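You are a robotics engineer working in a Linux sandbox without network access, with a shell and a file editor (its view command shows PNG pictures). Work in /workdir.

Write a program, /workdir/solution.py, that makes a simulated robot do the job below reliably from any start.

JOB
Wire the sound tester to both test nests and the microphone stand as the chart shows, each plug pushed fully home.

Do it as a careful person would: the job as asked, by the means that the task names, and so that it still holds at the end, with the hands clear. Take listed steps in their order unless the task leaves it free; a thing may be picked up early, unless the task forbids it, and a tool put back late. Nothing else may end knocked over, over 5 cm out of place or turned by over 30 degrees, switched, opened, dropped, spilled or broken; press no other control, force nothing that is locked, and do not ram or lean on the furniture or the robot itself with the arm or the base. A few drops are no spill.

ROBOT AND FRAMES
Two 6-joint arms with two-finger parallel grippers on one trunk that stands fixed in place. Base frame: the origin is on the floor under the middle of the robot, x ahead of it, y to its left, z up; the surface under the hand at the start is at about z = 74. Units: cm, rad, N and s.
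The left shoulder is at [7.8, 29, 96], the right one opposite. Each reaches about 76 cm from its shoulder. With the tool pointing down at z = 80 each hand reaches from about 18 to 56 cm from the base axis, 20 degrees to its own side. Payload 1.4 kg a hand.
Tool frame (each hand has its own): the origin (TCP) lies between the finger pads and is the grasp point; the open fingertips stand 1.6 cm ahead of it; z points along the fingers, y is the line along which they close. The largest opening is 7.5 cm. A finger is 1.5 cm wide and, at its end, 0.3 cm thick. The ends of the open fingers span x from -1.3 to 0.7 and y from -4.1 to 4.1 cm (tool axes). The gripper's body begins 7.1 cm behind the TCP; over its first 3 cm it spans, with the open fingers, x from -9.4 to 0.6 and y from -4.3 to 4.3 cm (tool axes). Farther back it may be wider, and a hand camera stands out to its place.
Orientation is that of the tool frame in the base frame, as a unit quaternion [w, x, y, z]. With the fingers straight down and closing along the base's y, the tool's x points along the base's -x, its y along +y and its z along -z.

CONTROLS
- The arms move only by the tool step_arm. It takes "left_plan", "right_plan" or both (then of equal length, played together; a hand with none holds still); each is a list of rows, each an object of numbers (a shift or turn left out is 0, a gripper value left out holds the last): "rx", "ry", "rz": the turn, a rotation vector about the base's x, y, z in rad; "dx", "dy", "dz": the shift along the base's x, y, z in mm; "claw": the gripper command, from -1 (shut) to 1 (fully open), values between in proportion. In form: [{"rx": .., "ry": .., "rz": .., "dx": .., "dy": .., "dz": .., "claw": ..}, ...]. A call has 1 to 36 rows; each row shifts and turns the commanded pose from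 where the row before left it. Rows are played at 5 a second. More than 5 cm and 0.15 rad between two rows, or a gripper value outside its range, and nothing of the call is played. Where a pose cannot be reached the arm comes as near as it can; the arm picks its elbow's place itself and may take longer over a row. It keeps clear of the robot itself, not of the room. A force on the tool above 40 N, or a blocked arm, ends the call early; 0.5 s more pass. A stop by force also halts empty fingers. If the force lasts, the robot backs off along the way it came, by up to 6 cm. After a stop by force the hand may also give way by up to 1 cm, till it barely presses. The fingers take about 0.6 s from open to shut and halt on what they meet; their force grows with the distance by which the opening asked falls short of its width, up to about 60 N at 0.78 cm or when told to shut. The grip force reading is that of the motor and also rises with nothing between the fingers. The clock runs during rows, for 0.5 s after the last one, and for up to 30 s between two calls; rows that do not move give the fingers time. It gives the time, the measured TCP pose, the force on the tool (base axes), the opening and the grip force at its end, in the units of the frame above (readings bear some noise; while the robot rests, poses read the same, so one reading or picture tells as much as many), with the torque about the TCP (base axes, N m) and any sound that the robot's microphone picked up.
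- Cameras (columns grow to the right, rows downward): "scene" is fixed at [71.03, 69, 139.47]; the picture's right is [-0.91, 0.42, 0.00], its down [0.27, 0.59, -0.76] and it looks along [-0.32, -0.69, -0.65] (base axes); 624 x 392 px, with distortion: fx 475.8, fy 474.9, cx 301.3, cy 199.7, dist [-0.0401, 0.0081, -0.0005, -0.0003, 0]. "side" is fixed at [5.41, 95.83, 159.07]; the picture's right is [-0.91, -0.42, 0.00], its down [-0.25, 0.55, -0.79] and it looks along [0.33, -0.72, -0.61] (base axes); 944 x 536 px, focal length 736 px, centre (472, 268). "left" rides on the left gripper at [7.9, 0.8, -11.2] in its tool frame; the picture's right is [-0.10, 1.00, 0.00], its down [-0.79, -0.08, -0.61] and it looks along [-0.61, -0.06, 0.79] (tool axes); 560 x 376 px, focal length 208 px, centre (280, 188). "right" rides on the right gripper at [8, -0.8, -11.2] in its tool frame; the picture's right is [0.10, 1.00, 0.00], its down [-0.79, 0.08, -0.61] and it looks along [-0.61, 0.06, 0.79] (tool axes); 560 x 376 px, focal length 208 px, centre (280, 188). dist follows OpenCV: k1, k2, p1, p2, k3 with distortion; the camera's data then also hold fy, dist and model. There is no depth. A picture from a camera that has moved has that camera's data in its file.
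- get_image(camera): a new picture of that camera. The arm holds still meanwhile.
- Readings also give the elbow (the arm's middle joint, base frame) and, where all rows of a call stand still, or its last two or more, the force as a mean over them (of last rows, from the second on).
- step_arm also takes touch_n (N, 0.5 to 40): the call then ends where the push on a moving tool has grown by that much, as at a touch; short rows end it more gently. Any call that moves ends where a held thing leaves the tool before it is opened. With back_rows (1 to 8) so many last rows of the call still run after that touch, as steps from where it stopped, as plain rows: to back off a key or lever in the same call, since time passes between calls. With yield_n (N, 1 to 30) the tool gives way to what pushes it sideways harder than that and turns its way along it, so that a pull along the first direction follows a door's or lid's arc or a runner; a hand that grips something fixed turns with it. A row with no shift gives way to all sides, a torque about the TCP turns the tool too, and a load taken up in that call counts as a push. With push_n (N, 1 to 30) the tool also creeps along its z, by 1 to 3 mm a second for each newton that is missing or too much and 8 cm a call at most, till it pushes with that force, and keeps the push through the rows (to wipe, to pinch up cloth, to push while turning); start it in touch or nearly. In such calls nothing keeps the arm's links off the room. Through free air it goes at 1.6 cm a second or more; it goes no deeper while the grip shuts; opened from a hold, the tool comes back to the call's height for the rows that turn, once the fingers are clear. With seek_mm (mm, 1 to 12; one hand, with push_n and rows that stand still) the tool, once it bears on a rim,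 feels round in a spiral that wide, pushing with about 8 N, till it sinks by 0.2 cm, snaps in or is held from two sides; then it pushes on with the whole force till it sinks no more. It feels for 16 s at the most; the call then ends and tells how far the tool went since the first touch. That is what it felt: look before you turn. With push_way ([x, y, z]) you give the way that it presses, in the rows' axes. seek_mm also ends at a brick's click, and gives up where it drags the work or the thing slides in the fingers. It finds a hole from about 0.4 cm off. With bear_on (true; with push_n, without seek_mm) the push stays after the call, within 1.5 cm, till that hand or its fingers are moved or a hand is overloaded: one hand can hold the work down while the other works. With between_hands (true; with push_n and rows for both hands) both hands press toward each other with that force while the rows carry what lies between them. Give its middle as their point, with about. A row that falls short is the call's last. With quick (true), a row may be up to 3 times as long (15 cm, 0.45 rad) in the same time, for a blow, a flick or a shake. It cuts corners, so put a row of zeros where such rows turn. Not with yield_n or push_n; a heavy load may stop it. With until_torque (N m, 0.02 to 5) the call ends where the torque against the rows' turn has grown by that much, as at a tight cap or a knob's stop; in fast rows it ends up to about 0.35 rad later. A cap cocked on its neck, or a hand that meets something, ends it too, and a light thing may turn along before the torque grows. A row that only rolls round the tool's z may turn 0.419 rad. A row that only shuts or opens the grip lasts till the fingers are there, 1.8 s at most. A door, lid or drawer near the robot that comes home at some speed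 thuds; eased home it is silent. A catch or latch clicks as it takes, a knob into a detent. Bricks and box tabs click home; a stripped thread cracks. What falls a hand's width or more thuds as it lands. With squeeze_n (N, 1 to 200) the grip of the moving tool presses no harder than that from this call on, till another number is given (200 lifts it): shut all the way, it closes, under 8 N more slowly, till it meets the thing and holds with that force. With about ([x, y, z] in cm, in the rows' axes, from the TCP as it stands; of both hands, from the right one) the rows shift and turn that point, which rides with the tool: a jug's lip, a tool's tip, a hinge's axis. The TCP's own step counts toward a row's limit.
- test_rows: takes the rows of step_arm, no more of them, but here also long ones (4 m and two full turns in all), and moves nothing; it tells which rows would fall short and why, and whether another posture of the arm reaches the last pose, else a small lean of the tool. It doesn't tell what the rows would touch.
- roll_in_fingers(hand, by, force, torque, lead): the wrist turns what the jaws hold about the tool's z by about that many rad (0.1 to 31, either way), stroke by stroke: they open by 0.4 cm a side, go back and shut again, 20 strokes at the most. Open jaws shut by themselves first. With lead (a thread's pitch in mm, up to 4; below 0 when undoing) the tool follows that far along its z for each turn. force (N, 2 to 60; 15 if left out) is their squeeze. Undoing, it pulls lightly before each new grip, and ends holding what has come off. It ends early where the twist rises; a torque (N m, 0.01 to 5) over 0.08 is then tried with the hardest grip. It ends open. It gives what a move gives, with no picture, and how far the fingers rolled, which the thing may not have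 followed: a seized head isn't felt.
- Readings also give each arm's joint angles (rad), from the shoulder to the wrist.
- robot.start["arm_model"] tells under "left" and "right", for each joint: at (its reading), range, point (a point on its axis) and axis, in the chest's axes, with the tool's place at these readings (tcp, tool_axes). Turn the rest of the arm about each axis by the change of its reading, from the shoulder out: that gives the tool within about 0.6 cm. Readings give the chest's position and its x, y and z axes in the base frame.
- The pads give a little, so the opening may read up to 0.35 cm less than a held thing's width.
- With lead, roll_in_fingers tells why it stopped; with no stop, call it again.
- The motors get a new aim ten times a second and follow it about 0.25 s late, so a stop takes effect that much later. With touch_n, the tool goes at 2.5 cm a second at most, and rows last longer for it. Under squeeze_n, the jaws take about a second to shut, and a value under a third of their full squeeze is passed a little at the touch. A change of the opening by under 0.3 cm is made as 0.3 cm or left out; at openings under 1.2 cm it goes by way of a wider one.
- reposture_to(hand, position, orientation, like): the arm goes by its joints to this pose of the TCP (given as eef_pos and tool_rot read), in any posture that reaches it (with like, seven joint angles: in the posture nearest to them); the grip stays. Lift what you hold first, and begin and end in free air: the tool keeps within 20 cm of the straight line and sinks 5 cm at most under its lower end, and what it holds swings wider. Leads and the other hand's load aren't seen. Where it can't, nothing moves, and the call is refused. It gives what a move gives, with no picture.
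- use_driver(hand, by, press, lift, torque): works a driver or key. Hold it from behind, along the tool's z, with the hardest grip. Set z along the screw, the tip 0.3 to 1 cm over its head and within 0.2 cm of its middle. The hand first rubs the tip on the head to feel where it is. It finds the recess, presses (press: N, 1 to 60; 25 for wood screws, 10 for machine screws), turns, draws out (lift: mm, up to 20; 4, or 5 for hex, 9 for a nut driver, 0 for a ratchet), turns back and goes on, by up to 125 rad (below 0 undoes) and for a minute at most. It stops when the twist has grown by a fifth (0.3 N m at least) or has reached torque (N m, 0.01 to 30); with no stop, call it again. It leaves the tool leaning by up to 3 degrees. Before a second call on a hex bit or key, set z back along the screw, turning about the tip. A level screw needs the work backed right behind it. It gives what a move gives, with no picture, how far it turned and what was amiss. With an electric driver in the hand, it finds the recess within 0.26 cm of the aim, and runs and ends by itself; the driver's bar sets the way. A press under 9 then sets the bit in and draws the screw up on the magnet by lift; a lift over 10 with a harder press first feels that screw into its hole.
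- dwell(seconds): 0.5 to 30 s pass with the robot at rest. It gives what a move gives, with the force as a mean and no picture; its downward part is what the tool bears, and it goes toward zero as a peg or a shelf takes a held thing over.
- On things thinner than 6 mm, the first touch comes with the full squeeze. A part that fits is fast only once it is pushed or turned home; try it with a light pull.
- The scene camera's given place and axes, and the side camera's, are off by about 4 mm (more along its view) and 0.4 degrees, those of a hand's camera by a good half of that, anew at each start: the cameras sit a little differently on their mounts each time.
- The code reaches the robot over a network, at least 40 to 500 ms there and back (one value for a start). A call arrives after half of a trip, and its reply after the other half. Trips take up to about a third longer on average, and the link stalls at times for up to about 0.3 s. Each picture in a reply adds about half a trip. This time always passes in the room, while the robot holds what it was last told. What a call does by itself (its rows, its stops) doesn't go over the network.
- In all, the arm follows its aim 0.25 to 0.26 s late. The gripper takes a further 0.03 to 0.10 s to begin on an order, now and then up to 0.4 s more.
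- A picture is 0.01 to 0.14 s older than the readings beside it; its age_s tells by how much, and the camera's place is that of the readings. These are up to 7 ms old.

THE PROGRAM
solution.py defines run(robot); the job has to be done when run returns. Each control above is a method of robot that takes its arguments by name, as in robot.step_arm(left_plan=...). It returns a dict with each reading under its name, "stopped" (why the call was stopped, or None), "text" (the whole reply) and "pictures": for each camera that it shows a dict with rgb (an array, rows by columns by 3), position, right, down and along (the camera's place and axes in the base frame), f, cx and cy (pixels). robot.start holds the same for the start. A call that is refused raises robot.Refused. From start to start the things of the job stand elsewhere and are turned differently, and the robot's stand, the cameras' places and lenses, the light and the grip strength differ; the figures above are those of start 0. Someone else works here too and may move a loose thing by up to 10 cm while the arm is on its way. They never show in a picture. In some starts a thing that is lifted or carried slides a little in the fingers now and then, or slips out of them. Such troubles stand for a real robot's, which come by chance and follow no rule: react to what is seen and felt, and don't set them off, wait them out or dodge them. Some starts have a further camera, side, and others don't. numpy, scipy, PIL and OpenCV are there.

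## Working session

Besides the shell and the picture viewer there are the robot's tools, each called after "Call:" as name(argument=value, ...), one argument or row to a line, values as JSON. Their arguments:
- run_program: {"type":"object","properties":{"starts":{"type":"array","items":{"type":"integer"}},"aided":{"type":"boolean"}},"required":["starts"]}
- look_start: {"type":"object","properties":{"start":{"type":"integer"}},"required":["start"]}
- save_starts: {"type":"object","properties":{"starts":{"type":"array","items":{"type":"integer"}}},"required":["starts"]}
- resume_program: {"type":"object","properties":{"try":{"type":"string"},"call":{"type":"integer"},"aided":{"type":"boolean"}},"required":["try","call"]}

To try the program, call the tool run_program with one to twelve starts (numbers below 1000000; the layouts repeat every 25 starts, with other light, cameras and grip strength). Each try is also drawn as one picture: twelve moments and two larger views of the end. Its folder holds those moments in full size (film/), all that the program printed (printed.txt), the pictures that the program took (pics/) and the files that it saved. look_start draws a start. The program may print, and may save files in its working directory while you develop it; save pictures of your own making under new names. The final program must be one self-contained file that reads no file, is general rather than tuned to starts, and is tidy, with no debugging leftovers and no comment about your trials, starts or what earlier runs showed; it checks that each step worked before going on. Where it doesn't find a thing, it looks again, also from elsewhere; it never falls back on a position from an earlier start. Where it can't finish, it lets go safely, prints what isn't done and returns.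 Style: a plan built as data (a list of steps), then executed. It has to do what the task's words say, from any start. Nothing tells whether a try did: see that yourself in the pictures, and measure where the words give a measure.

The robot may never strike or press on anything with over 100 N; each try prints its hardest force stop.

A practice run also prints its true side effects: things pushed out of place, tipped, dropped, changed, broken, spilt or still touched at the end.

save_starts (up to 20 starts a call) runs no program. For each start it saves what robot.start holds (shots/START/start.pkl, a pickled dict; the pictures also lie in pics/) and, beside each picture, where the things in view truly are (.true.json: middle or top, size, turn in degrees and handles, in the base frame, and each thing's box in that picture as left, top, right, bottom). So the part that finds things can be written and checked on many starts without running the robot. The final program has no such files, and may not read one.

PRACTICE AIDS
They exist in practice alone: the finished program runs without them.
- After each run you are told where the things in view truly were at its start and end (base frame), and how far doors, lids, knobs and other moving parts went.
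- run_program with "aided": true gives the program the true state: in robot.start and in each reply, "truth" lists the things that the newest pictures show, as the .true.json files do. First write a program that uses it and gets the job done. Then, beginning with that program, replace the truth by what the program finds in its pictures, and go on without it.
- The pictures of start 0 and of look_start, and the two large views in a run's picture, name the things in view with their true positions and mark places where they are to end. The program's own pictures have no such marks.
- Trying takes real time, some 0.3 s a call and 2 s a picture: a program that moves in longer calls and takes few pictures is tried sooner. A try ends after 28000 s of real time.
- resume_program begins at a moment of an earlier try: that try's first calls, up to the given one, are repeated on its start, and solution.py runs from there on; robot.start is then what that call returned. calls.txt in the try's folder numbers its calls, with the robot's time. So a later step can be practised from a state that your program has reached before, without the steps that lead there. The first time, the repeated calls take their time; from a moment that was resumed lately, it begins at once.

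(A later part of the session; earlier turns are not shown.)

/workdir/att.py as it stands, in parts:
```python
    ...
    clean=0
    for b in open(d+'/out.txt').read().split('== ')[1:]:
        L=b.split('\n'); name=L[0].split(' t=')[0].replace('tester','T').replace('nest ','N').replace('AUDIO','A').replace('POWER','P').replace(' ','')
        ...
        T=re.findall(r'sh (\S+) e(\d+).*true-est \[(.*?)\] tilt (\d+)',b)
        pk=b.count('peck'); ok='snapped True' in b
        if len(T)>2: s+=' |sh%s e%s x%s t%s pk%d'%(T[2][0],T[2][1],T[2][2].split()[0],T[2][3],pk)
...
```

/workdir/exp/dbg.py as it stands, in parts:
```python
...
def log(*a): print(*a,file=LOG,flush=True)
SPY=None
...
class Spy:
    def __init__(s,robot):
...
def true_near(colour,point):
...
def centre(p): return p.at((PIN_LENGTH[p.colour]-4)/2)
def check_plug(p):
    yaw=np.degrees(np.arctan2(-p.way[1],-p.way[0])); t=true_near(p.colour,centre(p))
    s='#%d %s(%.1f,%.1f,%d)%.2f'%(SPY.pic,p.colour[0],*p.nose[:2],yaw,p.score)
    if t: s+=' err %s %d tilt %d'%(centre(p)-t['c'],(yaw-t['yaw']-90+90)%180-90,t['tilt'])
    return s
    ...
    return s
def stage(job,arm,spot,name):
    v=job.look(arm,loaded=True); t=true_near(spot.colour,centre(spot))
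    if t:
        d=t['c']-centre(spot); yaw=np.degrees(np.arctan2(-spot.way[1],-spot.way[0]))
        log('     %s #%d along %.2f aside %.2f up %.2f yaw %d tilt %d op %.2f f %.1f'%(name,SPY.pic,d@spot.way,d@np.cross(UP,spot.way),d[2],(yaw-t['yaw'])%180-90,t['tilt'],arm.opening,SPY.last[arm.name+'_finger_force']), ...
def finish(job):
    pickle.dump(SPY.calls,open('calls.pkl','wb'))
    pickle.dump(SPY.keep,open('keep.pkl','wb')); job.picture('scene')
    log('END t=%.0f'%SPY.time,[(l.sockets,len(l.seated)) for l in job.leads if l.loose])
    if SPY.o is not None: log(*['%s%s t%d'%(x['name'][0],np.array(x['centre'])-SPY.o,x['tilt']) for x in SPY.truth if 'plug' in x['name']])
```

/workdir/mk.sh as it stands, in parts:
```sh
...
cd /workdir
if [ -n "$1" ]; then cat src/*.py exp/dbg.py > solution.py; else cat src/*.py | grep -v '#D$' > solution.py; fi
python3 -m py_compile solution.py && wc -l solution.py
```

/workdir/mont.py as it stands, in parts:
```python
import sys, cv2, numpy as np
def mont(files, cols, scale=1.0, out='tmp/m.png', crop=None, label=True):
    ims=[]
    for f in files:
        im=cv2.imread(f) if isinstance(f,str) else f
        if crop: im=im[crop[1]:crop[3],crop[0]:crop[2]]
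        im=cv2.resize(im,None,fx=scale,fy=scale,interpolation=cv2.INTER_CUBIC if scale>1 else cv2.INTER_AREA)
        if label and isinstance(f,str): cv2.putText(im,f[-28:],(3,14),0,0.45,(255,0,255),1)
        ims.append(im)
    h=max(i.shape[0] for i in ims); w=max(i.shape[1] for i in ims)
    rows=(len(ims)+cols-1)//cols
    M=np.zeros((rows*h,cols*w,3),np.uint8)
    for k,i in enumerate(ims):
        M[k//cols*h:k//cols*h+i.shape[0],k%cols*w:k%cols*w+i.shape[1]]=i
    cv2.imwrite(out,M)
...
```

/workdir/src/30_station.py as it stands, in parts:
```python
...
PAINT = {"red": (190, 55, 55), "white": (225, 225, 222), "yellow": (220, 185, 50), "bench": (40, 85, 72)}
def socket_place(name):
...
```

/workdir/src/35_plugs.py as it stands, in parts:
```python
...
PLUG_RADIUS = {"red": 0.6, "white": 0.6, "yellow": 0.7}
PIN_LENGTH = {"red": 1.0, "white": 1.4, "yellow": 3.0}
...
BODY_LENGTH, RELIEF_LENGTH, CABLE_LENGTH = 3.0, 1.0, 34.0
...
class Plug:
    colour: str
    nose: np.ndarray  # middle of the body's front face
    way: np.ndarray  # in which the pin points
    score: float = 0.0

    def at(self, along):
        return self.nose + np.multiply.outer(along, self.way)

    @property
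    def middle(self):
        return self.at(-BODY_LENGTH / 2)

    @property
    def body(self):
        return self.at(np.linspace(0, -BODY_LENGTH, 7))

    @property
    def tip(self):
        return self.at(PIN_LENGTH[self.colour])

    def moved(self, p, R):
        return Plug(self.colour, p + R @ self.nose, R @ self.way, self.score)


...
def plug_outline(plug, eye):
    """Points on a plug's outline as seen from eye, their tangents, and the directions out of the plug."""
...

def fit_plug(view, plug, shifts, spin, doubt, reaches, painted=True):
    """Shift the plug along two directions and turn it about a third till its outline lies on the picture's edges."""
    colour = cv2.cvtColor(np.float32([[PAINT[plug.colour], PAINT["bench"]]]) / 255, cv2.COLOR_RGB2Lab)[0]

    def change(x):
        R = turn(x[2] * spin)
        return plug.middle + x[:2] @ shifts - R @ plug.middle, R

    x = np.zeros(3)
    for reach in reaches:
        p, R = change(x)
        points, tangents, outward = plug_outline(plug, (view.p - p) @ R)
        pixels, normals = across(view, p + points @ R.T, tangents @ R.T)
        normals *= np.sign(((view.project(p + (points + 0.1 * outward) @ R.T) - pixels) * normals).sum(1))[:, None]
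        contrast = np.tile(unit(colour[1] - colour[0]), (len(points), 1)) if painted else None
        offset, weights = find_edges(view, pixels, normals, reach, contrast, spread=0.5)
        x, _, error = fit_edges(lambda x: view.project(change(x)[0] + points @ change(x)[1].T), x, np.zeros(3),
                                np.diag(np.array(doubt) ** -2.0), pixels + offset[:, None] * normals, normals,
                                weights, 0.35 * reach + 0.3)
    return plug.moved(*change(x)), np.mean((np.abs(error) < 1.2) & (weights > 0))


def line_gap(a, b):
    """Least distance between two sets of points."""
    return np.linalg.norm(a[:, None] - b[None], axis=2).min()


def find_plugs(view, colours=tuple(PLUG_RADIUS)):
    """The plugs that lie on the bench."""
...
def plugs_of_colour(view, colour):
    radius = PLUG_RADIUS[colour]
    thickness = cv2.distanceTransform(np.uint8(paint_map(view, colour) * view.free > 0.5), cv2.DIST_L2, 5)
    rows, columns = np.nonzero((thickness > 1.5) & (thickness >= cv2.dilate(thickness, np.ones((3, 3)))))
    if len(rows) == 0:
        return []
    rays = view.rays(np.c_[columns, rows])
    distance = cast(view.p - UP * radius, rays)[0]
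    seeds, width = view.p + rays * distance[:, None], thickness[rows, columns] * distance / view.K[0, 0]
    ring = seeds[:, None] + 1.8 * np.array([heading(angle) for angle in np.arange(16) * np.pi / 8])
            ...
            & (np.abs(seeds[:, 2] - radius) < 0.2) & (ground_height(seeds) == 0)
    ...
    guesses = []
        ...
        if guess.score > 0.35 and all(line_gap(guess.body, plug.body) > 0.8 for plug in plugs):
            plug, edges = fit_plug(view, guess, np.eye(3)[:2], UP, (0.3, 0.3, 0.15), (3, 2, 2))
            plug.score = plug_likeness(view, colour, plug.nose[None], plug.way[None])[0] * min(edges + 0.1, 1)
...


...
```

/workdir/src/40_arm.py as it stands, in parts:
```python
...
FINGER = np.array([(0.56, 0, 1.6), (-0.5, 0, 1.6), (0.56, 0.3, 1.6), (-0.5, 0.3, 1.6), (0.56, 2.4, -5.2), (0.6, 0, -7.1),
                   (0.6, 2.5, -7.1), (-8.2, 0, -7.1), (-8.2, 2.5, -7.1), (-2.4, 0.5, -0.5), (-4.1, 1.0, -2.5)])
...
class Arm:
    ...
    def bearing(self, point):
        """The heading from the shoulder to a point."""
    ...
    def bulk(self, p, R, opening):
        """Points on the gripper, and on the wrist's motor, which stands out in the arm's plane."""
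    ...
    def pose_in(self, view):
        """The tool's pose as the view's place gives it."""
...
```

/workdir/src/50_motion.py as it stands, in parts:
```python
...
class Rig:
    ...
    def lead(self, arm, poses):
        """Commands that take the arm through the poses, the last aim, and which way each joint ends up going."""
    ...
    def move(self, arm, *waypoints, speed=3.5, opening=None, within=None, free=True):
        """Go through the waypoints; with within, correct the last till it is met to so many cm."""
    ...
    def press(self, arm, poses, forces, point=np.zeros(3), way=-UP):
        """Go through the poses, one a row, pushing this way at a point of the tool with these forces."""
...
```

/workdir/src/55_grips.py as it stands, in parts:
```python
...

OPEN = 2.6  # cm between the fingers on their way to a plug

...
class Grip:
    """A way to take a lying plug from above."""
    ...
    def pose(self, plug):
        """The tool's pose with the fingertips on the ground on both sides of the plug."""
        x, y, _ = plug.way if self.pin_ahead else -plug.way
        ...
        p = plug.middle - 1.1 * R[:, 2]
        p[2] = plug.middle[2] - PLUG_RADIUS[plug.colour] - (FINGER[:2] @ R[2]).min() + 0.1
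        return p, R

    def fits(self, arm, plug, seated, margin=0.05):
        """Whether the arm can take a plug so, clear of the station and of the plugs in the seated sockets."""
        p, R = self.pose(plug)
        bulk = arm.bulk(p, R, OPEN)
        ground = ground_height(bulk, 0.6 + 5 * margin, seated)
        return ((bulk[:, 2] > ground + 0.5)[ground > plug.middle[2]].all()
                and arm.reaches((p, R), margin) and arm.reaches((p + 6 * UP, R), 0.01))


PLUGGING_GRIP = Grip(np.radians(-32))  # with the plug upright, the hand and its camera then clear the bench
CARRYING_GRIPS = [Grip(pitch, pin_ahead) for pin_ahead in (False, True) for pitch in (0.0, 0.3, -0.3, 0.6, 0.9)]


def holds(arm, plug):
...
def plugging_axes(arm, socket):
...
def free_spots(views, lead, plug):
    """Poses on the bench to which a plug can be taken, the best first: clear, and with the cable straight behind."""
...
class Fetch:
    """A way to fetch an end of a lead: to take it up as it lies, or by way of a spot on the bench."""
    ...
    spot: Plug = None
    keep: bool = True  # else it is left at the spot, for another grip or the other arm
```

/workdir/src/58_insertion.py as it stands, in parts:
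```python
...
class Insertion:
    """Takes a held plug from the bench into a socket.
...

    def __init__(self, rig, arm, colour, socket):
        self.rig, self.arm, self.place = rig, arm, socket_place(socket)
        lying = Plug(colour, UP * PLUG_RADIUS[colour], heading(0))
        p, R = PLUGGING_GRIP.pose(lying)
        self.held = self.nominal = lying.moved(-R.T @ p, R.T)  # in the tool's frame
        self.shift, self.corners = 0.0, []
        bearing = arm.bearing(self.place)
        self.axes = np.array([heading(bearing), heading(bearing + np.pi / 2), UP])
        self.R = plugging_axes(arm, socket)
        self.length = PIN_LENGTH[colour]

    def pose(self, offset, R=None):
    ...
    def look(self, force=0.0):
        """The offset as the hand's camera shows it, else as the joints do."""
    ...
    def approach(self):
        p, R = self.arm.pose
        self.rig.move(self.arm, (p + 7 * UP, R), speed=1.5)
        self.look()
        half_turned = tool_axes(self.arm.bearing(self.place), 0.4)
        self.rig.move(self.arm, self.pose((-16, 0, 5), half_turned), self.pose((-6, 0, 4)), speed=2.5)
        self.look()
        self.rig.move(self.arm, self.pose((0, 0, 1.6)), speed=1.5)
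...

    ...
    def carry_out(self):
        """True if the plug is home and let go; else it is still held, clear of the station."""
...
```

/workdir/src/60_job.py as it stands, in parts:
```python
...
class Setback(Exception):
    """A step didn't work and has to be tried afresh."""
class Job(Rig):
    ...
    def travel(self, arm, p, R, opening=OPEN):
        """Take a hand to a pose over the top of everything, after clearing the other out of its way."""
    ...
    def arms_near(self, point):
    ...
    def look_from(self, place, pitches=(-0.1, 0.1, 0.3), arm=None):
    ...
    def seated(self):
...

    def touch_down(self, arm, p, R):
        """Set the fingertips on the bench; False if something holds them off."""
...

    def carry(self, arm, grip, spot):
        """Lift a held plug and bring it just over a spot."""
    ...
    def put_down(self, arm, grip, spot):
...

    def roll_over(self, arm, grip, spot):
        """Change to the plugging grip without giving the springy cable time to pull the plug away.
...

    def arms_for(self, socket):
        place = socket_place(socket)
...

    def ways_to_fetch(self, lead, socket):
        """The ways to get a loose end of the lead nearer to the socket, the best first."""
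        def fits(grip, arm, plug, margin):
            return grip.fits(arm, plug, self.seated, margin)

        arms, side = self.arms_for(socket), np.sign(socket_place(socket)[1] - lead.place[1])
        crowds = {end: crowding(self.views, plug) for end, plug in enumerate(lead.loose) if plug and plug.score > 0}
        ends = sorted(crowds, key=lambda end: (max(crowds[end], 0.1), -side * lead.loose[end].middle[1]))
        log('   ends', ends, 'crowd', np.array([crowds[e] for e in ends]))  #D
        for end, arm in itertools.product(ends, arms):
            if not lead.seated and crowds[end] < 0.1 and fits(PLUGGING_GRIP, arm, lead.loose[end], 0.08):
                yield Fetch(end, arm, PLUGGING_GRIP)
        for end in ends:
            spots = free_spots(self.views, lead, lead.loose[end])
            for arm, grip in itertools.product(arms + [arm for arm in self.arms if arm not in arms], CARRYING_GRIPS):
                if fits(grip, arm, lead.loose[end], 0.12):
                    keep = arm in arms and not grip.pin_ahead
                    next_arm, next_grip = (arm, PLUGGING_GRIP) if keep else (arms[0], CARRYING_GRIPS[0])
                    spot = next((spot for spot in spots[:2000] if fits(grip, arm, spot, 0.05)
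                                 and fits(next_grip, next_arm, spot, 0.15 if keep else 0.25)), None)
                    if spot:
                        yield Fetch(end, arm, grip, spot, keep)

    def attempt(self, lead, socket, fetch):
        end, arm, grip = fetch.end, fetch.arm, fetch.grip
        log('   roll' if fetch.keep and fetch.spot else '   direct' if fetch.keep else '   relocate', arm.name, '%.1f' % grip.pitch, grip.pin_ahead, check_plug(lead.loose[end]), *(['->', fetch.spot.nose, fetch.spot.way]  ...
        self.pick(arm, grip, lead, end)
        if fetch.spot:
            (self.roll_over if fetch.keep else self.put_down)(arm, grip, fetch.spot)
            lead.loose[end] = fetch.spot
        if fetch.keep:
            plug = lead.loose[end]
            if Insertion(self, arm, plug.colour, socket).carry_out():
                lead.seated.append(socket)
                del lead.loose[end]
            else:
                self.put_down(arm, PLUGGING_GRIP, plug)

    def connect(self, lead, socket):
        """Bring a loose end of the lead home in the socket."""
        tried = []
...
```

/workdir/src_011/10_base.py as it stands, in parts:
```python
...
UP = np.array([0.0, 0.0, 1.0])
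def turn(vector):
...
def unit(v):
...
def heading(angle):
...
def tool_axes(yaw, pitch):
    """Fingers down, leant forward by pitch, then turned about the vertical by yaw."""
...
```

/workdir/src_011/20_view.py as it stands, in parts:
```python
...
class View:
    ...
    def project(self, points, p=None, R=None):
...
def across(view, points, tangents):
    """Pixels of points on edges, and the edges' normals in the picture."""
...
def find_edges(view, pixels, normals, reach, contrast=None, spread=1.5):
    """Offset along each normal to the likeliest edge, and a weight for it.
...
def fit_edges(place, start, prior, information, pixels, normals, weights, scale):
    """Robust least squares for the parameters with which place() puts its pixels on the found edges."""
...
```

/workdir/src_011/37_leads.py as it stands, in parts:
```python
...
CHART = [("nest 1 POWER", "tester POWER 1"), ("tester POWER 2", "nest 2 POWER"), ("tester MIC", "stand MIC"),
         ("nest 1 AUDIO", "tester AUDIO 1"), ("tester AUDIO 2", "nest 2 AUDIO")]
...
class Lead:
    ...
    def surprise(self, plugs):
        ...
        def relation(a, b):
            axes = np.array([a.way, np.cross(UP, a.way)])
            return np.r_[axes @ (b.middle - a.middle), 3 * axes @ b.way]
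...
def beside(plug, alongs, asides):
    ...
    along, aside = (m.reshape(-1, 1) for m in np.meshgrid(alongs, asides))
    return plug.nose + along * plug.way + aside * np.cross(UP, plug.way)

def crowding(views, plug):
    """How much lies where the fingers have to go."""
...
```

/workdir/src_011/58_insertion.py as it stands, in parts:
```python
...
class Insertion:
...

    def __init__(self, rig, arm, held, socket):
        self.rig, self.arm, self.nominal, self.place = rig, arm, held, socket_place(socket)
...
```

```bash
cd /workdir && cat > a20.py <<'E'
"state of second ends after the first is seated"
from dev import *
import re
rows=[]
for d in sorted(glob.glob('runs/*01[23]_start*')):
    B=open(d+'/out.txt').read().split('== ')[1:]
    done=set(); seen=set()
    for b in B:
        name=b.split(' t=')[0]
        pair=[c for c in CHART if name in c][0]; other=[s for s in pair if s!=name][0]
        m=re.search(r'above q\S+ #(\d+) (\w)\((.*?)\)(\S+) err \[(.*?)\] (\S+) tilt (\d+)',b) or re.search(r' #(\d+) (\w)\((.*?)\)(\S+) err \[(.*?)\] (\S+) tilt (\d+)',b)
        if m and other in done and name not in seen:
            x,y,yaw=map(float,m.group(3).split(',')); e=[float(v) for v in m.group(5).split()]
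            rows.append((d[5:],name,m.group(2),x,y-socket_place(other)[1],y-socket_place(name)[1],yaw,int(m.group(7)),-e[2]))
        seen.add(name)
        if 'snapped True' in b: done.add(name)
A=np.array([r[3:] for r in rows])
print(len(A))
for c in 'rwy':
    a=A[[r[2]==c for r in rows]]
    print(c,len(a))
    for k,n in enumerate(['x','dy_seated','dy_target','yaw','tilt','dz']): print('  ',n,np.percentile(a[:,k],[0,10,25,50,75,90,100]))
import matplotlib; matplotlib.use('Agg'); import matplotlib.pyplot as plt
f,ax=plt.subplots(1,2,figsize=(13,6))
for r in rows:
    x,y,yaw,t=r[3],r[4],np.radians(r[6]),r[7]
    ax[0].arrow(-y,x,-2*np.sin(yaw),2*np.cos(yaw),color=plt.cm.jet((90-t)/35)); ax[0].plot(-y,x,'.',color={'r':'r','w':'k','y':'y'}[r[2]])
    ax[1].plot(t,r[8],'.',color={'r':'r','w':'k','y':'y'}[r[2]])
ax[0].axis('equal'); plt.savefig('tmp/m.png',dpi=80)
E
python3 a20.py
```

```text
75
r 35
   x [-24.9  -23.64 -21.9  -18.1  -14.6  -13.94 -11.5 ]
   dy_seated [-8.3  -3.82 -1.4   2.7   6.3   8.54  9.1 ]
   dy_target [-15.9  -10.46  -6.75   7.    10.45  13.56  16.7 ]
   yaw [-36.  -29.8 -17.5  -5.    3.   13.   27. ]
   tilt [67.  73.4 80.  90.  90.  90.  90. ]
   dz [ 0.    0.   -0.    0.    0.25  0.4   0.5 ]
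w 22
   x [-25.5  -24.09 -23.08 -21.3  -16.68 -14.19  -9.9 ]
   dy_seated [-11.5   -7.86  -5.65   1.1    6.18   9.06   9.6 ]
   dy_target [-24.6  -20.49 -14.53 -10.7   17.1   21.35  34.1 ]
   yaw [-40.   -17.4   -7.75  -2.     2.75  24.7   37.  ]
   tilt [72.   72.3  77.25 84.   90.   90.   90.  ]
   dz [0.   0.   0.   0.15 0.3  0.39 0.4 ]
y 18
   x [-22.9  -21.7  -20.77 -18.2  -13.62 -12.72 -11.  ]
   dy_seated [-6.    0.52  1.48  4.5   7.95 10.47 12.  ]
   dy_target [-31.2  -24.68 -23.72 -20.7  -17.25 -14.73 -13.2 ]
   yaw [-43.   -27.4  -18.75  -5.5    1.    11.6   41.  ]
   tilt [82.  82.  82.  89.5 90.  90.  90. ]
   dz [0.  0.  0.  0.  0.1 0.1 0.1]Traceback (most recent call last):
  File "/workdir/a20.py", line 23, in <module>
    import matplotlib; matplotlib.use('Agg'); import matplotlib.pyplot as plt
    ^^^^^^^^^^^^^^^^^
ModuleNotFoundError: No module named 'matplotlib'
```

```bash
cd /workdir && cp -r src src_013 && python3 - <<'E'
import re
def sub(f,a,b,n=1):
    s=open(f).read(); assert s.count(a)>=1,(f,a); open(f,'w').write(s.replace(a,b) if n==0 else s.replace(a,b,n))
f='src/35_plugs.py'
s=open(f).read()
i=s.index('def fit_plug'); j=s.index('def line_gap')
s=s[:i]+'''def fit_plug(views, plug, reaches):
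    """Move the plug till its outline lies on the pictures' edges. With one view, its height and dip stay."""
    colour = cv2.cvtColor(np.float32([[PAINT[plug.colour], PAINT["bench"]]]) / 255, cv2.COLOR_RGB2Lab)[0]
    doubt = np.array([0.3, 0.3, 0.3, 0.15, 0.25] if len(views) > 1 else [0.3, 0.3, 0.001, 0.15, 0.001])

    def change(x):
        R = turn(x[3] * UP) @ turn(x[4] * plug.aside)
        return plug.middle + x[:3] - R @ plug.middle, R

    def edges(view, reach):
        p, R = change(x)
        points, tangents, outward = plug_outline(plug, (view.p - p) @ R)
        pixels, normals = across(view, p + points @ R.T, tangents @ R.T)
        normals *= np.sign(((view.project(p + (points + 0.1 * outward) @ R.T) - pixels) * normals).sum(1))[:, None]
        offset, weights = find_edges(view, pixels, normals, reach, np.tile(unit(colour[1] - colour[0]), (len(points), 1)), 0.5)
        return points, pixels + offset[:, None] * normals, normals, weights

    def place(x):
        p, R = change(x)
        return np.concatenate([view.project(p + points @ R.T) for view, points in zip(views, outlines)])

    x = np.zeros(5)
    for reach in reaches:
        outlines, *found = zip(*(edges(view, reach) for view in views))
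        pixels, normals, weights = map(np.concatenate, found)
        x, _, error = fit_edges(place, x, np.zeros(5), np.diag(doubt ** -2.0), pixels, normals, weights, 0.35 * reach + 0.3)
    return plug.moved(*change(x)), np.mean((np.abs(error) < 1.2) & (weights > 0))


def sighting(view, plug):
    """The plug in a new view, at its known height and dip; None if it is no longer about where it was."""
    def at_height(seen):
        return view.p + (seen.middle - view.p) * (plug.middle - view.p)[2] / (seen.middle - view.p)[2]

    seen = min(find_plugs(view, [plug.colour]), key=lambda seen: np.linalg.norm(at_height(seen) - plug.middle), default=None)
    if seen is None or np.linalg.norm(at_height(seen) - plug.middle) > 2.0 or seen.way @ plug.way < 0.6:
        return None
    way = turn(plug.dip * seen.aside) @ seen.way
    return fit_plug([view], Plug(plug.colour, at_height(seen) + way * BODY_LENGTH / 2, way, seen.score), (3, 2, 2))[0]


def in_depth(views, sightings):
    """A plug's pose in space from its sightings in two views."""
    rays = unit(np.array([plug.middle - view.p for view, plug in zip(views, sightings)]))
    lengths = np.linalg.lstsq(rays.T * [1, -1], views[1].p - views[0].p, rcond=None)[0]
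    middle, way = views[0].p + lengths[0] * rays[0], unit(sightings[0].way + sightings[1].way)
    return fit_plug(views, replace(sightings[0], nose=middle + way * BODY_LENGTH / 2, way=way), (4, 3, 2, 2))[0]


'''+s[j:]
s=s.replace("fit_plug(view, guess, np.eye(3)[:2], UP, (0.3, 0.3, 0.15), (3, 2, 2))","fit_plug([view], guess, (3, 2, 2))")
s=s.replace('''    def moved(self, p, R):''','''    @property
    def aside(self):
        return unit(np.cross(UP, self.way))

    @property
    def dip(self):
        """The angle by which the pin points down."""
        return -np.arcsin(self.way[2])

    def moved(self, p, R):''')
open(f,'w').write(s)
sub('src/37_leads.py',"plug.nose + along * plug.way + aside * np.cross(UP, plug.way)","plug.nose + along * plug.way + aside * plug.aside")
sub('src/37_leads.py',"np.array([a.way, np.cross(UP, a.way)])","np.array([a.way, a.aside])")

f='src/55_grips.py'
sub(f,'''PLUGGING_GRIP = Grip(np.radians(-32))  # with the plug upright, the hand and its camera then clear the bench
CARRYING_GRIPS = [Grip(pitch, pin_ahead) for pin_ahead in (False, True) for pitch in (0.0, 0.3, -0.3, 0.6, 0.9)]
''','''SLANT = np.radians(32)  # of a plug in the fingers with which, held upright, the hand and its camera clear the bench
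PLUGGING_GRIP = Grip(-SLANT)
CARRYING_GRIPS = [Grip(pitch, pin_ahead) for pin_ahead in (False, True) for pitch in (0.0, -0.3, 0.3, 0.6, 0.9)]
''')
sub(f,'''        p[2] = plug.middle[2] - PLUG_RADIUS[plug.colour] - (FINGER[:2] @ R[2]).min() + 0.1
        return p, R
''','''        p[2] = plug.middle[2] - PLUG_RADIUS[plug.colour] - (FINGER[:2] @ R[2]).min() + 0.1
        return p, R

    def held(self, plug):
        """The plug in the tool's frame."""
        p, R = self.pose(plug)
        return plug.moved(-R.T @ p, R.T)
''')
sub(f,'''"""The tool's pose with the fingertips on the ground on both sides of the plug."""''','''"""The tool's pose with the fingers on both sides of the plug, their tips level with its underside."""''')
sub(f,'''        return ((bulk[:, 2] > ground + 0.5)[ground > plug.middle[2]].all()
''','''        return ((bulk[:, 2] > ground + 0.5)[ground > plug.middle[2]].all() and (self.pitch < 0.1 or p[0] > -16)
''')

f='src/58_insertion.py'
s=open(f).read()
s=s.replace("def __init__(self, rig, arm, colour, socket):","def __init__(self, rig, arm, held, socket):")
s=s.replace('''        lying = Plug(colour, UP * PLUG_RADIUS[colour], heading(0))
        p, R = PLUGGING_GRIP.pose(lying)
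        self.held = self.nominal = lying.moved(-R.T @ p, R.T)  # in the tool's frame
''','''        self.held = self.nominal = held  # in the tool's frame
''')
s=s.replace('''        self.R = plugging_axes(arm, socket)
        self.length = PIN_LENGTH[colour]
''','''        self.R = tool_axes(bearing, np.arctan2(held.way[0], held.way[2]))
''')
s=s.replace('''        p, R = self.arm.pose
        self.rig.move(self.arm, (p + 7 * UP, R), speed=1.5)
        self.look()
        half_turned = tool_axes(self.arm.bearing(self.place), 0.4)
        self.rig.move(self.arm, self.pose((-16, 0, 5), half_turned), self.pose((-6, 0, 4)), speed=2.5)
''','''        self.look()
        self.rig.move(self.arm, self.pose((-6, 0, 4)), speed=2.5)
''')
open(f,'w').write(s)

f='src/60_job.py'
s=open(f).read()
i=s.index('    def touch_down'); j=s.index('    def carry(')
s=s[:i]+'''    def inspect(self, lead, end):
        """Look at a lying plug from both sides, as a stiff cable may hold its rear up."""
        plug = lead.loose[end]
        place = np.r_[plug.middle[:2], 12.0]
        arm = self.arms_near(place)[0]
        spots = [np.minimum(place + [2, 0, 0] + side * 10 * plug.aside, [-13, 99, 99]) for side in (-1, 1)]
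        views = [self.look_from(spot, arm=arm) for spot in sorted(spots, key=lambda spot: np.linalg.norm(spot - arm.pose[0]))]
        sightings = [sighting(view, plug) for view in views]
        if all(sightings):
            lead.loose[end] = in_depth(views, sightings)
        log('   inspect', [round(v.quality, 2) for v in views], [bool(s) for s in sightings], check_plug(lead.loose[end]))  #D

    def touch_down(self, arm, p, R):
        """Feel for the bench with the fingertips and rise to a pose; False if something holds them off."""
        rise = max(p[2] + (FINGER[:2] @ R[2]).min() - 0.1, 0)
        low = p - rise * UP
        self.move(arm, (low + 1.2 * UP, R), speed=2, within=0.2)
        self.press(arm, [(low + height * UP, R) for height in (0.7, 0.3, 0.0, -0.25)], [0, 0, 1, 3])
        log('    contact', arm.pose[0] - low, SPY.last[arm.name + '_force'])  #D
        down = np.linalg.norm(arm.pose[0] - low) < 0.9
        if rise > 0.2:
            self.move(arm, (np.r_[p[:2], arm.pose[0][2] + rise + 0.1], R), speed=0.3, free=False)
            log('    risen', arm.pose[0] - low, rise)  #D
        else:
            self.press(arm, [arm.pose], [1])
        return down

    def pick(self, arm, grip, lead, end):
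        """Take an end of a lead from where it lies."""
        p, R = grip.pose(lead.loose[end])
        self.travel(arm, p + 5 * UP, R)
        view = self.look(arm)
        plug = sighting(view, lead.loose[end])
        if not plug:
            raise Setback("the plug isn't where it was")
        lead.loose[end] = plug
        log('    above q%.2f' % view.quality, check_plug(plug))  #D
        if not grip.fits(arm, plug, self.seated, 0.01):
            raise Setback("the plug has moved out of reach")
        self.busy = arm
        if not self.touch_down(arm, *grip.pose(plug)):
            raise Setback("the fingers can't get down to the plug")
        self.grip(arm, 0)
        log('    shut %.2f' % arm.opening)  #D
        if not holds(arm, plug):
            raise Setback("the fingers missed the plug")

'''+s[j:]
i=s.index('    def roll_over'); j=s.index('    def arms_for')
s=s[:i]+'''    def tip_up(self, arm, held, socket):
        """Slant a held plug: in a light hold, the front edge of the socket's box lifts its rear till the fingers land."""
        edge, R = socket_place(socket) - [3.0, 0, 0], tool_axes(0, 0.4)

        def pose(short):
            return edge - R @ (FINGER_BACK + [0, 0, short]), R

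        self.move(arm, pose(3.2), speed=2)
        held = in_hand(self, arm, held, 'before', edge)  #D
        self.move(arm, pose(2.2), speed=1, within=0.12)
        self.grip(arm, 0, squeeze=3)
        self.press(arm, [pose(short) for short in np.linspace(2, -0.2, 12)], np.linspace(0, 4, 12), FINGER_BACK, R[:, 2])
        in_hand(self, arm, held, 'pressed', edge, True)  #D
        self.grip(arm, 0)
        self.move(arm, pose(3.5), speed=1, free=False)
        held = in_hand(self, arm, held, 'after', edge)  #D
        return held

'''+s[j:]
i=s.index('    def ways_to_fetch'); j=s.index('    def connect')
s=s[:i]+'''    def ways_to_fetch(self, lead, socket):
        """The ways to get a loose end of the lead nearer to the socket, the best first."""
        def fits(grip, arm, plug, margin):
            return grip.fits(arm, plug, self.seated, margin)

        arms, side = self.arms_for(socket), np.sign(socket_place(socket)[1] - lead.place[1])
        crowds = {end: crowding(self.views, plug) for end, plug in enumerate(lead.loose) if plug and plug.score > 0}
        ends = sorted(crowds, key=lambda end: (max(crowds[end], 0.1), -side * lead.loose[end].middle[1]))
        log('   ends', ends, 'crowd', np.array([crowds[e] for e in ends]))  #D
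        for end in ends:
            self.inspect(lead, end)
            plug = lead.loose[end]
            for arm in arms:
                if lead.seated and fits(Grip(plug.dip - SLANT), arm, plug, 0.08):
                    yield Fetch(end, arm, Grip(plug.dip - SLANT), direct=True)
            for grip, arm in itertools.product(CARRYING_GRIPS[:2], arms):
                if fits(grip, arm, plug, 0.08):
                    yield Fetch(end, arm, grip)
        for end in ends:
            spots = free_spots(self.views, lead, lead.loose[end])
            for arm, grip in itertools.product(arms + [arm for arm in self.arms if arm not in arms], CARRYING_GRIPS):
                if fits(grip, arm, lead.loose[end], 0.12):
                    spot = next((spot for spot in spots[:2000] if fits(replace(grip, pitch=0), arm, spot, 0.05)
                                 and fits(CARRYING_GRIPS[0], arms[0], spot, 0.25)), None)
                    if spot:
                        yield Fetch(end, arm, grip, spot)

    def attempt(self, lead, socket, fetch):
        end, arm, grip = fetch.end, fetch.arm, fetch.grip
        log('   relocate' if fetch.spot else '   direct' if fetch.direct else '   roll', arm.name, '%.1f' % grip.pitch, grip.pin_ahead, check_plug(lead.loose[end]), *(['->', fetch.spot.nose, fetch.spot.way] if fetch.spot else []))  #D
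        self.pick(arm, grip, lead, end)
        plug = lead.loose[end]
        if fetch.spot:
            self.put_down(arm, replace(grip, pitch=0), fetch.spot)
            lead.loose[end] = fetch.spot
            return
        held, (p, R) = grip.held(plug), arm.pose
        self.move(arm, (p + 7 * UP, R), speed=1.5)
        in_hand(self, arm, held, 'lifted')  #D
        self.move(arm, (socket_place(socket) + [-14, 0, 6], tool_axes(arm.bearing(socket_place(socket)), 0.4)), speed=2.5)
        if not fetch.direct:
            held = self.tip_up(arm, held, socket)
        if Insertion(self, arm, held, socket).carry_out():
            lead.seated.append(socket)
            del lead.loose[end]
        else:
            self.put_down(arm, grip, plug)

'''+s[j:]
open(f,'w').write(s)
sub('src/55_grips.py',"    keep: bool = True  # else it is left at the spot, for another grip or the other arm","    direct: bool = False")
sub('src/55_grips.py',"OPEN = 2.6","FINGER_BACK = np.array([-1.8, 0, 0.18])  # a point on the fingers' slanted back edge\nOPEN = 2.6")
f='exp/dbg.py'
s=open(f).read()
s=s.replace("t['yaw']-90+90)%180-90,t['tilt'])","t['yaw']-90+90)%180-90,t['tilt'])+' est %.1f'%(90-np.degrees(p.dip))")
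i=s.index('def stage'); j=s.index('def finish')
s=s[:i]+'''def in_hand(job,arm,held,name,edge=None,loaded=False):
    v=job.look(arm,loaded); p,R=arm.pose_in(v); t=true_near(held.colour,centre(held.moved(p,R)))
    if not t: return held
    flat=unit(np.cross(UP,R[:,1])); flat*=np.sign(flat@R[:,0]); a=np.radians(t['tilt'])
    way=R.T@(np.sin(a)*flat-np.cos(a)*UP); way=unit(way*[1,0,1]); c=R.T@(t['c']-p); c[1]=0
    true=Plug(held.colour,c-way*(PIN_LENGTH[held.colour]-4)/2,way)
    log('     %s #%d q%.2f %s beta %.1f (%.1f) mid %s (%s) op %.2f'%(name,SPY.pic,v.quality,held.colour[0],np.degrees(np.arctan2(way[2],way[0])),np.degrees(np.arctan2(held.way[2],held.way[0])),true.middle[::2],held.middle[::2],arm.opening),*(['edge',(R.T@(edge-p))[::2],'F',(R.T@SPY.last[arm.name+'_force']).round()] if edge is not None else []))
    return true
'''+s[j:]
open(f,'w').write(s)
E
./mk.sh d
```

```text
1462 solution.py
```

Call:
run_program(
  starts=[1,3,11,12,14,22],
  aided=true,
)

```text
start 1: the program ran to its end; ended at 1661 s after 935 calls; force stops 3, the hardest at 43 N; side effects: none; picture: runs/014_start1/film.png
truly, at the start (base frame, cm): red lead middle [42.3, 16.6, 74.3]; red plug middle [35.3, 22.1, 74.6], turned -71.0 degrees; red plug middle [37.0, 17.2, 74.6], turned -71.0 degrees; white lead middle [39.3, 2.2, 74.3]; white plug middle [29.3, 5.1, 74.6], turned -95.0 degrees; white plug middle [28.9, -0.1, 74.6], turned -96.0 degrees; white lead middle [34.3, -0.9, 74.6]; white plug middle [23.6, -4.9, 74.6], turned -56.0 degrees; white plug middle [26.5, -9.2, 74.6], turned -56.0 degrees; red lead middle [36.9, -15.5, 74.3]; red plug middle [26.2, -15.1, 74.6], turned -78.0 degrees; red plug middle [27.2, -20.1, 74.6], turned -79.0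 degrees; yellow lead middle [40.0, -32.2, 74.3]; yellow plug middle [29.3, -35.5, 74.7], turned -63.0 degrees; yellow plug middle [31.6, -40.1, 74.7], turned -63.0 degrees; test speaker middle [58.8, -26.0, 80.6], turned -90.0 degrees
truly, at the end (base frame, cm): red lead middle [47.8, 6.2, 86.0]; red plug middle [48.0, 15.4, 79.7], turned -99.0 degrees; red plug middle [48.0, 5.0, 80.3], turned -145.0 degrees; white lead middle [46.9, 10.5, 80.6]; white plug middle [48.0, 0.5, 80.1], turned -115.0 degrees; white plug middle [48.0, 20.5, 79.5], turned -74.0 degrees; white lead middle [47.3, -14.6, 82.0]; white plug middle [48.0, -4.0, 80.1], turned -55.0 degrees; white plug middle [48.0, -28.6, 79.5], turned 27.0 degrees; red lead middle [51.6, -15.1, 89.0]; red plug middle [48.1, -8.5, 80.4], turned -78.0 degrees; red plug middle [48.0, -23.4, 79.7], turned -72.0 degrees; yellow lead middle [51.8, -26.4, 86.3]; yellow plug middle [48.0, -13.0, 79.3], turned -77.0 degrees; yellow plug middle [48.0, -38.2, 79.4], turned -100.0 degrees; test speaker middle [58.8, -26.0, 80.6], turned -90.0 degrees
stopped in row 3 (right hand): the force on the tool passed its limit at 40 N (the readings are from after the stop); the commanded pose is now the measured one
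stand MIC: stopped in row 9 (right hand): the force on the tool passed its limit at 43 N (the readings are from after the stop); the commanded pose is now the measured one
stopped in row 3 (right hand): the force on the tool passed its limit at 42 N (the readings are from after the stop); the commanded pose is now the measured one
Not done: stand MIC

start 3: the program ran to its end; ended at 781 s after 524 calls; force stops 0; side effects: none; picture: runs/014_start3/film.png
truly, at the start (base frame, cm): red lead middle [48.3, 20.1, 75.8]; red plug middle [40.5, 24.8, 74.6], turned -81.0 degrees; red plug middle [41.4, 19.7, 74.6], turned -81.0 degrees; white lead middle [37.1, 10.7, 74.3]; white plug middle [26.1, 11.0, 74.6], turned -78.0 degrees; white plug middle [27.2, 6.0, 74.6], turned -78.0 degrees; white lead middle [42.9, -6.0, 74.3]; white plug middle [34.1, 1.2, 74.6], turned -116.0 degrees; white plug middle [31.8, -3.5, 74.6], turned -116.0 degrees; red lead middle [45.7, -16.7, 74.5]; red plug middle [38.1, -10.7, 74.6], turned -112.0 degrees; red plug middle [36.1, -15.5, 74.6], turned -112.0 degrees; yellow lead middle [44.8, -33.5, 74.3]; yellow plug middle [35.3, -35.0, 74.7], turned -96.0 degrees; yellow plug middle [34.7, -40.1, 74.7], turned -96.0 degrees; test speaker middle [63.8, -21.0, 80.6], turned -90.0 degrees
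truly, at the end (base frame, cm): red lead middle [50.8, 13.8, 85.7]; red plug middle [53.0, 20.4, 79.7], turned -98.0 degrees; red plug middle [53.0, 10.0, 80.3], turned -120.0 degrees; white lead middle [52.9, 13.6, 84.4]; white plug middle [53.0, 5.5, 80.1], turned -109.0 degrees; white plug middle [53.0, 25.6, 79.5], turned 21.0 degrees; white lead middle [54.4, -11.6, 84.0]; white plug middle [53.0, 1.0, 80.1], turned -128.0 degrees; white plug middle [53.0, -23.6, 79.5], turned -18.0 degrees; red lead middle [53.4, -11.8, 81.0]; red plug middle [53.0, -3.5, 80.4], turned -89.0 degrees; red plug middle [53.0, -18.4, 79.7], turned -85.0 degrees; yellow lead middle [54.8, -21.0, 84.3]; yellow plug middle [53.0, -33.2, 78.7], turned -103.0 degrees; yellow plug middle [53.0, -8.0, 79.3], turned -56.0 degrees

start 11: the program ran to its end; ended at 879 s after 517 calls; force stops 0; side effects: none; picture: runs/014_start11/film.png
truly, at the start (base frame, cm): red lead middle [37.7, 18.4, 74.3]; red plug middle [29.4, 25.8, 74.6], turned -118.0 degrees; red plug middle [26.9, 21.2, 74.6], turned -118.0 degrees; white lead middle [43.4, 8.1, 74.3]; white plug middle [33.0, 12.0, 74.6], turned -90.0 degrees; white plug middle [32.9, 6.9, 74.6], turned -90.0 degrees; white lead middle [39.2, -7.9, 74.4]; white plug middle [30.7, 0.6, 74.6], turned -126.0 degrees; white plug middle [29.0, -4.8, 74.6], turned -119.0 degrees; red lead middle [35.9, -15.0, 74.3]; red plug middle [26.0, -11.5, 74.6], turned -97.0 degrees; red plug middle [25.0, -16.4, 74.6], turned -96.0 degrees; yellow lead middle [42.1, -18.2, 74.4]; yellow plug middle [30.2, -21.0, 74.7], turned -64.0 degrees; yellow plug middle [32.5, -25.9, 74.7], turned -63.0 degrees; test speaker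 middle [63.8, -21.0, 80.6], turned -90.0 degrees
truly, at the end (base frame, cm): red lead middle [59.3, 13.9, 85.5]; red plug middle [53.0, 20.4, 79.7], turned -91.0 degrees; red plug middle [53.0, 10.0, 80.3], turned -54.0 degrees; white lead middle [53.4, 13.5, 82.5]; white plug middle [53.0, 25.6, 79.5], turned -175.0 degrees; white plug middle [53.0, 5.5, 80.1], turned -128.0 degrees; white lead middle [54.2, -11.3, 85.6]; white plug middle [53.0, 1.0, 80.1], turned -113.0 degrees; white plug middle [53.0, -23.6, 79.5], turned -19.0 degrees; red lead middle [57.4, -10.5, 88.2]; red plug middle [53.0, -3.5, 80.3], turned -101.0 degrees; red plug middle [53.0, -18.4, 79.7], turned -66.0 degrees; yellow lead middle [53.5, -19.7, 87.1]; yellow plug middle [53.0, -33.2, 78.7], turned -85.0 degrees; yellow plug middle [53.0, -8.0, 79.3], turned 34.0 degrees

start 12: the program ran to its end; ended at 916 s after 530 calls; force stops 0; side effects: none; picture: runs/014_start12/film.png
truly, at the start (base frame, cm): red lead middle [46.3, 34.5, 74.2]; red plug middle [39.7, 39.9, 74.6], turned -116.0 degrees; red plug middle [37.5, 35.2, 74.6], turned -116.0 degrees; white lead middle [44.9, 21.0, 74.4]; white plug middle [35.5, 25.2, 74.6], turned -98.0 degrees; white plug middle [34.8, 20.1, 74.6], turned -98.0 degrees; white lead middle [37.9, 19.8, 74.3]; white plug middle [26.6, 20.8, 74.6], turned -82.0 degrees; white plug middle [27.3, 15.6, 74.6], turned -82.0 degrees; red lead middle [37.1, -3.9, 74.4]; red plug middle [29.7, 3.8, 74.6], turned -123.0 degrees; red plug middle [27.0, -0.4, 74.6], turned -120.0 degrees; yellow lead middle [42.1, -11.5, 74.4]; yellow plug middle [30.8, -12.3, 74.7], turned -68.0 degrees; yellow plug middle [30.7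, -17.7, 74.7], turned -75.0 degrees; test speaker middle [63.8, -6.0, 80.6], turned -90.0 degrees
truly, at the end (base frame, cm): red lead middle [54.8, 32.3, 87.9]; red plug middle [53.0, 35.4, 79.7], turned -75.0 degrees; red plug middle [53.0, 25.0, 80.3], turned -31.0 degrees; white lead middle [53.7, 29.3, 81.7]; white plug middle [53.0, 40.6, 79.5], turned -141.0 degrees; white plug middle [53.0, 20.5, 80.1], turned -110.0 degrees; white lead middle [51.6, 5.9, 84.2]; white plug middle [53.0, 16.0, 80.1], turned -96.0 degrees; white plug middle [53.0, -8.6, 79.5], turned 105.0 degrees; red lead middle [53.8, 1.5, 82.3]; red plug middle [53.0, 11.5, 80.3], turned 96.0 degrees; red plug middle [53.0, -3.4, 79.7], turned -70.0 degrees; yellow lead middle [53.3, -4.9, 82.0]; yellow plug middle [53.0, -18.2, 78.7], turned -102.0 degrees; yellow plug middle [53.0, 7.0, 79.3], turned 65.0 degrees; test speaker middle [63.8, 38.0, 80.6], turned -90.0 degrees

start 14: the program ran to its end; ended at 999 s after 667 calls; force stops 0; side effects: none; picture: runs/014_start14/film.png
truly, at the start (base frame, cm): red lead middle [46.1, 31.3, 74.3]; red plug middle [38.2, 37.3, 74.6], turned -67.0 degrees; red plug middle [40.2, 32.5, 74.6], turned -67.0 degrees; white lead middle [37.5, 14.0, 74.3]; white plug middle [29.3, 21.4, 74.6], turned -118.0 degrees; white plug middle [26.9, 16.8, 74.6], turned -118.0 degrees; white lead middle [48.5, 7.8, 77.9]; white plug middle [38.7, 10.6, 74.6], turned -70.0 degrees; white plug middle [40.5, 5.7, 74.6], turned -70.0 degrees; red lead middle [37.0, -2.0, 74.3]; red plug middle [28.2, 4.2, 74.6], turned -111.0 degrees; red plug middle [26.4, -0.6, 74.6], turned -111.0 degrees; yellow lead middle [39.5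, -14.0, 74.3]; yellow plug middle [27.7, -11.1, 74.7], turned -92.0 degrees; yellow plug middle [27.5, -16.3, 74.7], turned -92.0 degrees; test speaker middle [63.8, 33.0, 80.6], turned -90.0 degrees
truly, at the end (base frame, cm): red lead middle [55.0, 23.7, 82.0]; red plug middle [53.0, 30.4, 79.7], turned -81.0 degrees; red plug middle [53.0, 20.0, 80.3], turned -113.0 degrees; white lead middle [51.1, 24.2, 81.4]; white plug middle [53.0, 35.6, 79.5], turned 141.0 degrees; white plug middle [53.0, 15.5, 80.1], turned -152.0 degrees; white lead middle [52.5, -0.7, 85.4]; white plug middle [53.0, -13.6, 79.5], turned -130.0 degrees; white plug middle [53.0, 11.0, 80.1], turned -121.0 degrees; red lead middle [52.9, -2.3, 89.6]; red plug middle [53.0, 6.5, 80.3], turned -107.0 degrees; red plug middle [53.0, -8.4, 79.7], turned -2.0 degrees; yellow lead middle [53.5, -10.2, 87.7]; yellow plug middle [53.0, -23.2, 78.7], turned -73.0 degrees; yellow plug middle [53.0, 2.0, 79.3], turned 63.0 degrees; test speaker middle [63.8, 33.0, 80.6], turned -90.0 degrees

start 22: the program ran to its end; ended at 782 s after 516 calls; force stops 0; side effects: none; picture: runs/014_start22/film.png
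truly, at the start (base frame, cm): red lead middle [47.3, 38.1, 76.6]; red plug middle [41.4, 47.3, 74.6], turned -127.0 degrees; red plug middle [38.3, 43.2, 74.6], turned -127.0 degrees; white lead middle [40.7, 28.9, 74.3]; white plug middle [29.8, 27.6, 74.6], turned -69.0 degrees; white plug middle [31.6, 22.7, 74.6], turned -69.0 degrees; white lead middle [40.4, 6.9, 74.3]; white plug middle [30.1, 11.7, 74.6], turned -102.0 degrees; white plug middle [29.0, 6.7, 74.6], turned -102.0 degrees; red lead middle [49.7, -1.3, 76.8]; red plug middle [40.9, 3.8, 74.6], turned -106.0 degrees; red plug middle [39.4, -1.2, 74.6], turned -106.0 degrees; yellow lead middle [45.2, -12.1, 74.3]; yellow plug middle [34.7, -15.3, 74.7], turned -63.0 degrees; yellow plug middle [37.0, -19.9, 74.7], turned -64.0 degrees; test speaker middle [63.8, 38.0, 80.6], turned -90.0 degrees
truly, at the end (base frame, cm): red lead middle [57.3, 29.2, 88.7]; red plug middle [53.0, 35.4, 79.7], turned -74.0 degrees; red plug middle [53.0, 25.0, 80.3], turned -50.0 degrees; white lead middle [53.7, 29.5, 84.3]; white plug middle [53.0, 40.6, 79.5], turned -123.0 degrees; white plug middle [53.0, 20.5, 80.1], turned -91.0 degrees; white lead middle [54.1, 3.9, 84.4]; white plug middle [53.0, 16.0, 80.1], turned -98.0 degrees; white plug middle [53.0, -8.6, 79.5], turned -21.0 degrees; red lead middle [54.0, 4.1, 90.1]; red plug middle [53.0, 11.5, 80.3], turned -136.0 degrees; red plug middle [53.0, -3.4, 79.7], turned -72.0 degrees; yellow lead middle [53.8, -6.6, 87.1]; yellow plug middle [53.0, 7.0, 79.3], turned -80.0 degrees; yellow plug middle [53.0, -18.2, 78.7], turned -68.0 degrees; test speaker middle [63.8, 38.0, 80.6], turned -90.0 degrees
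```

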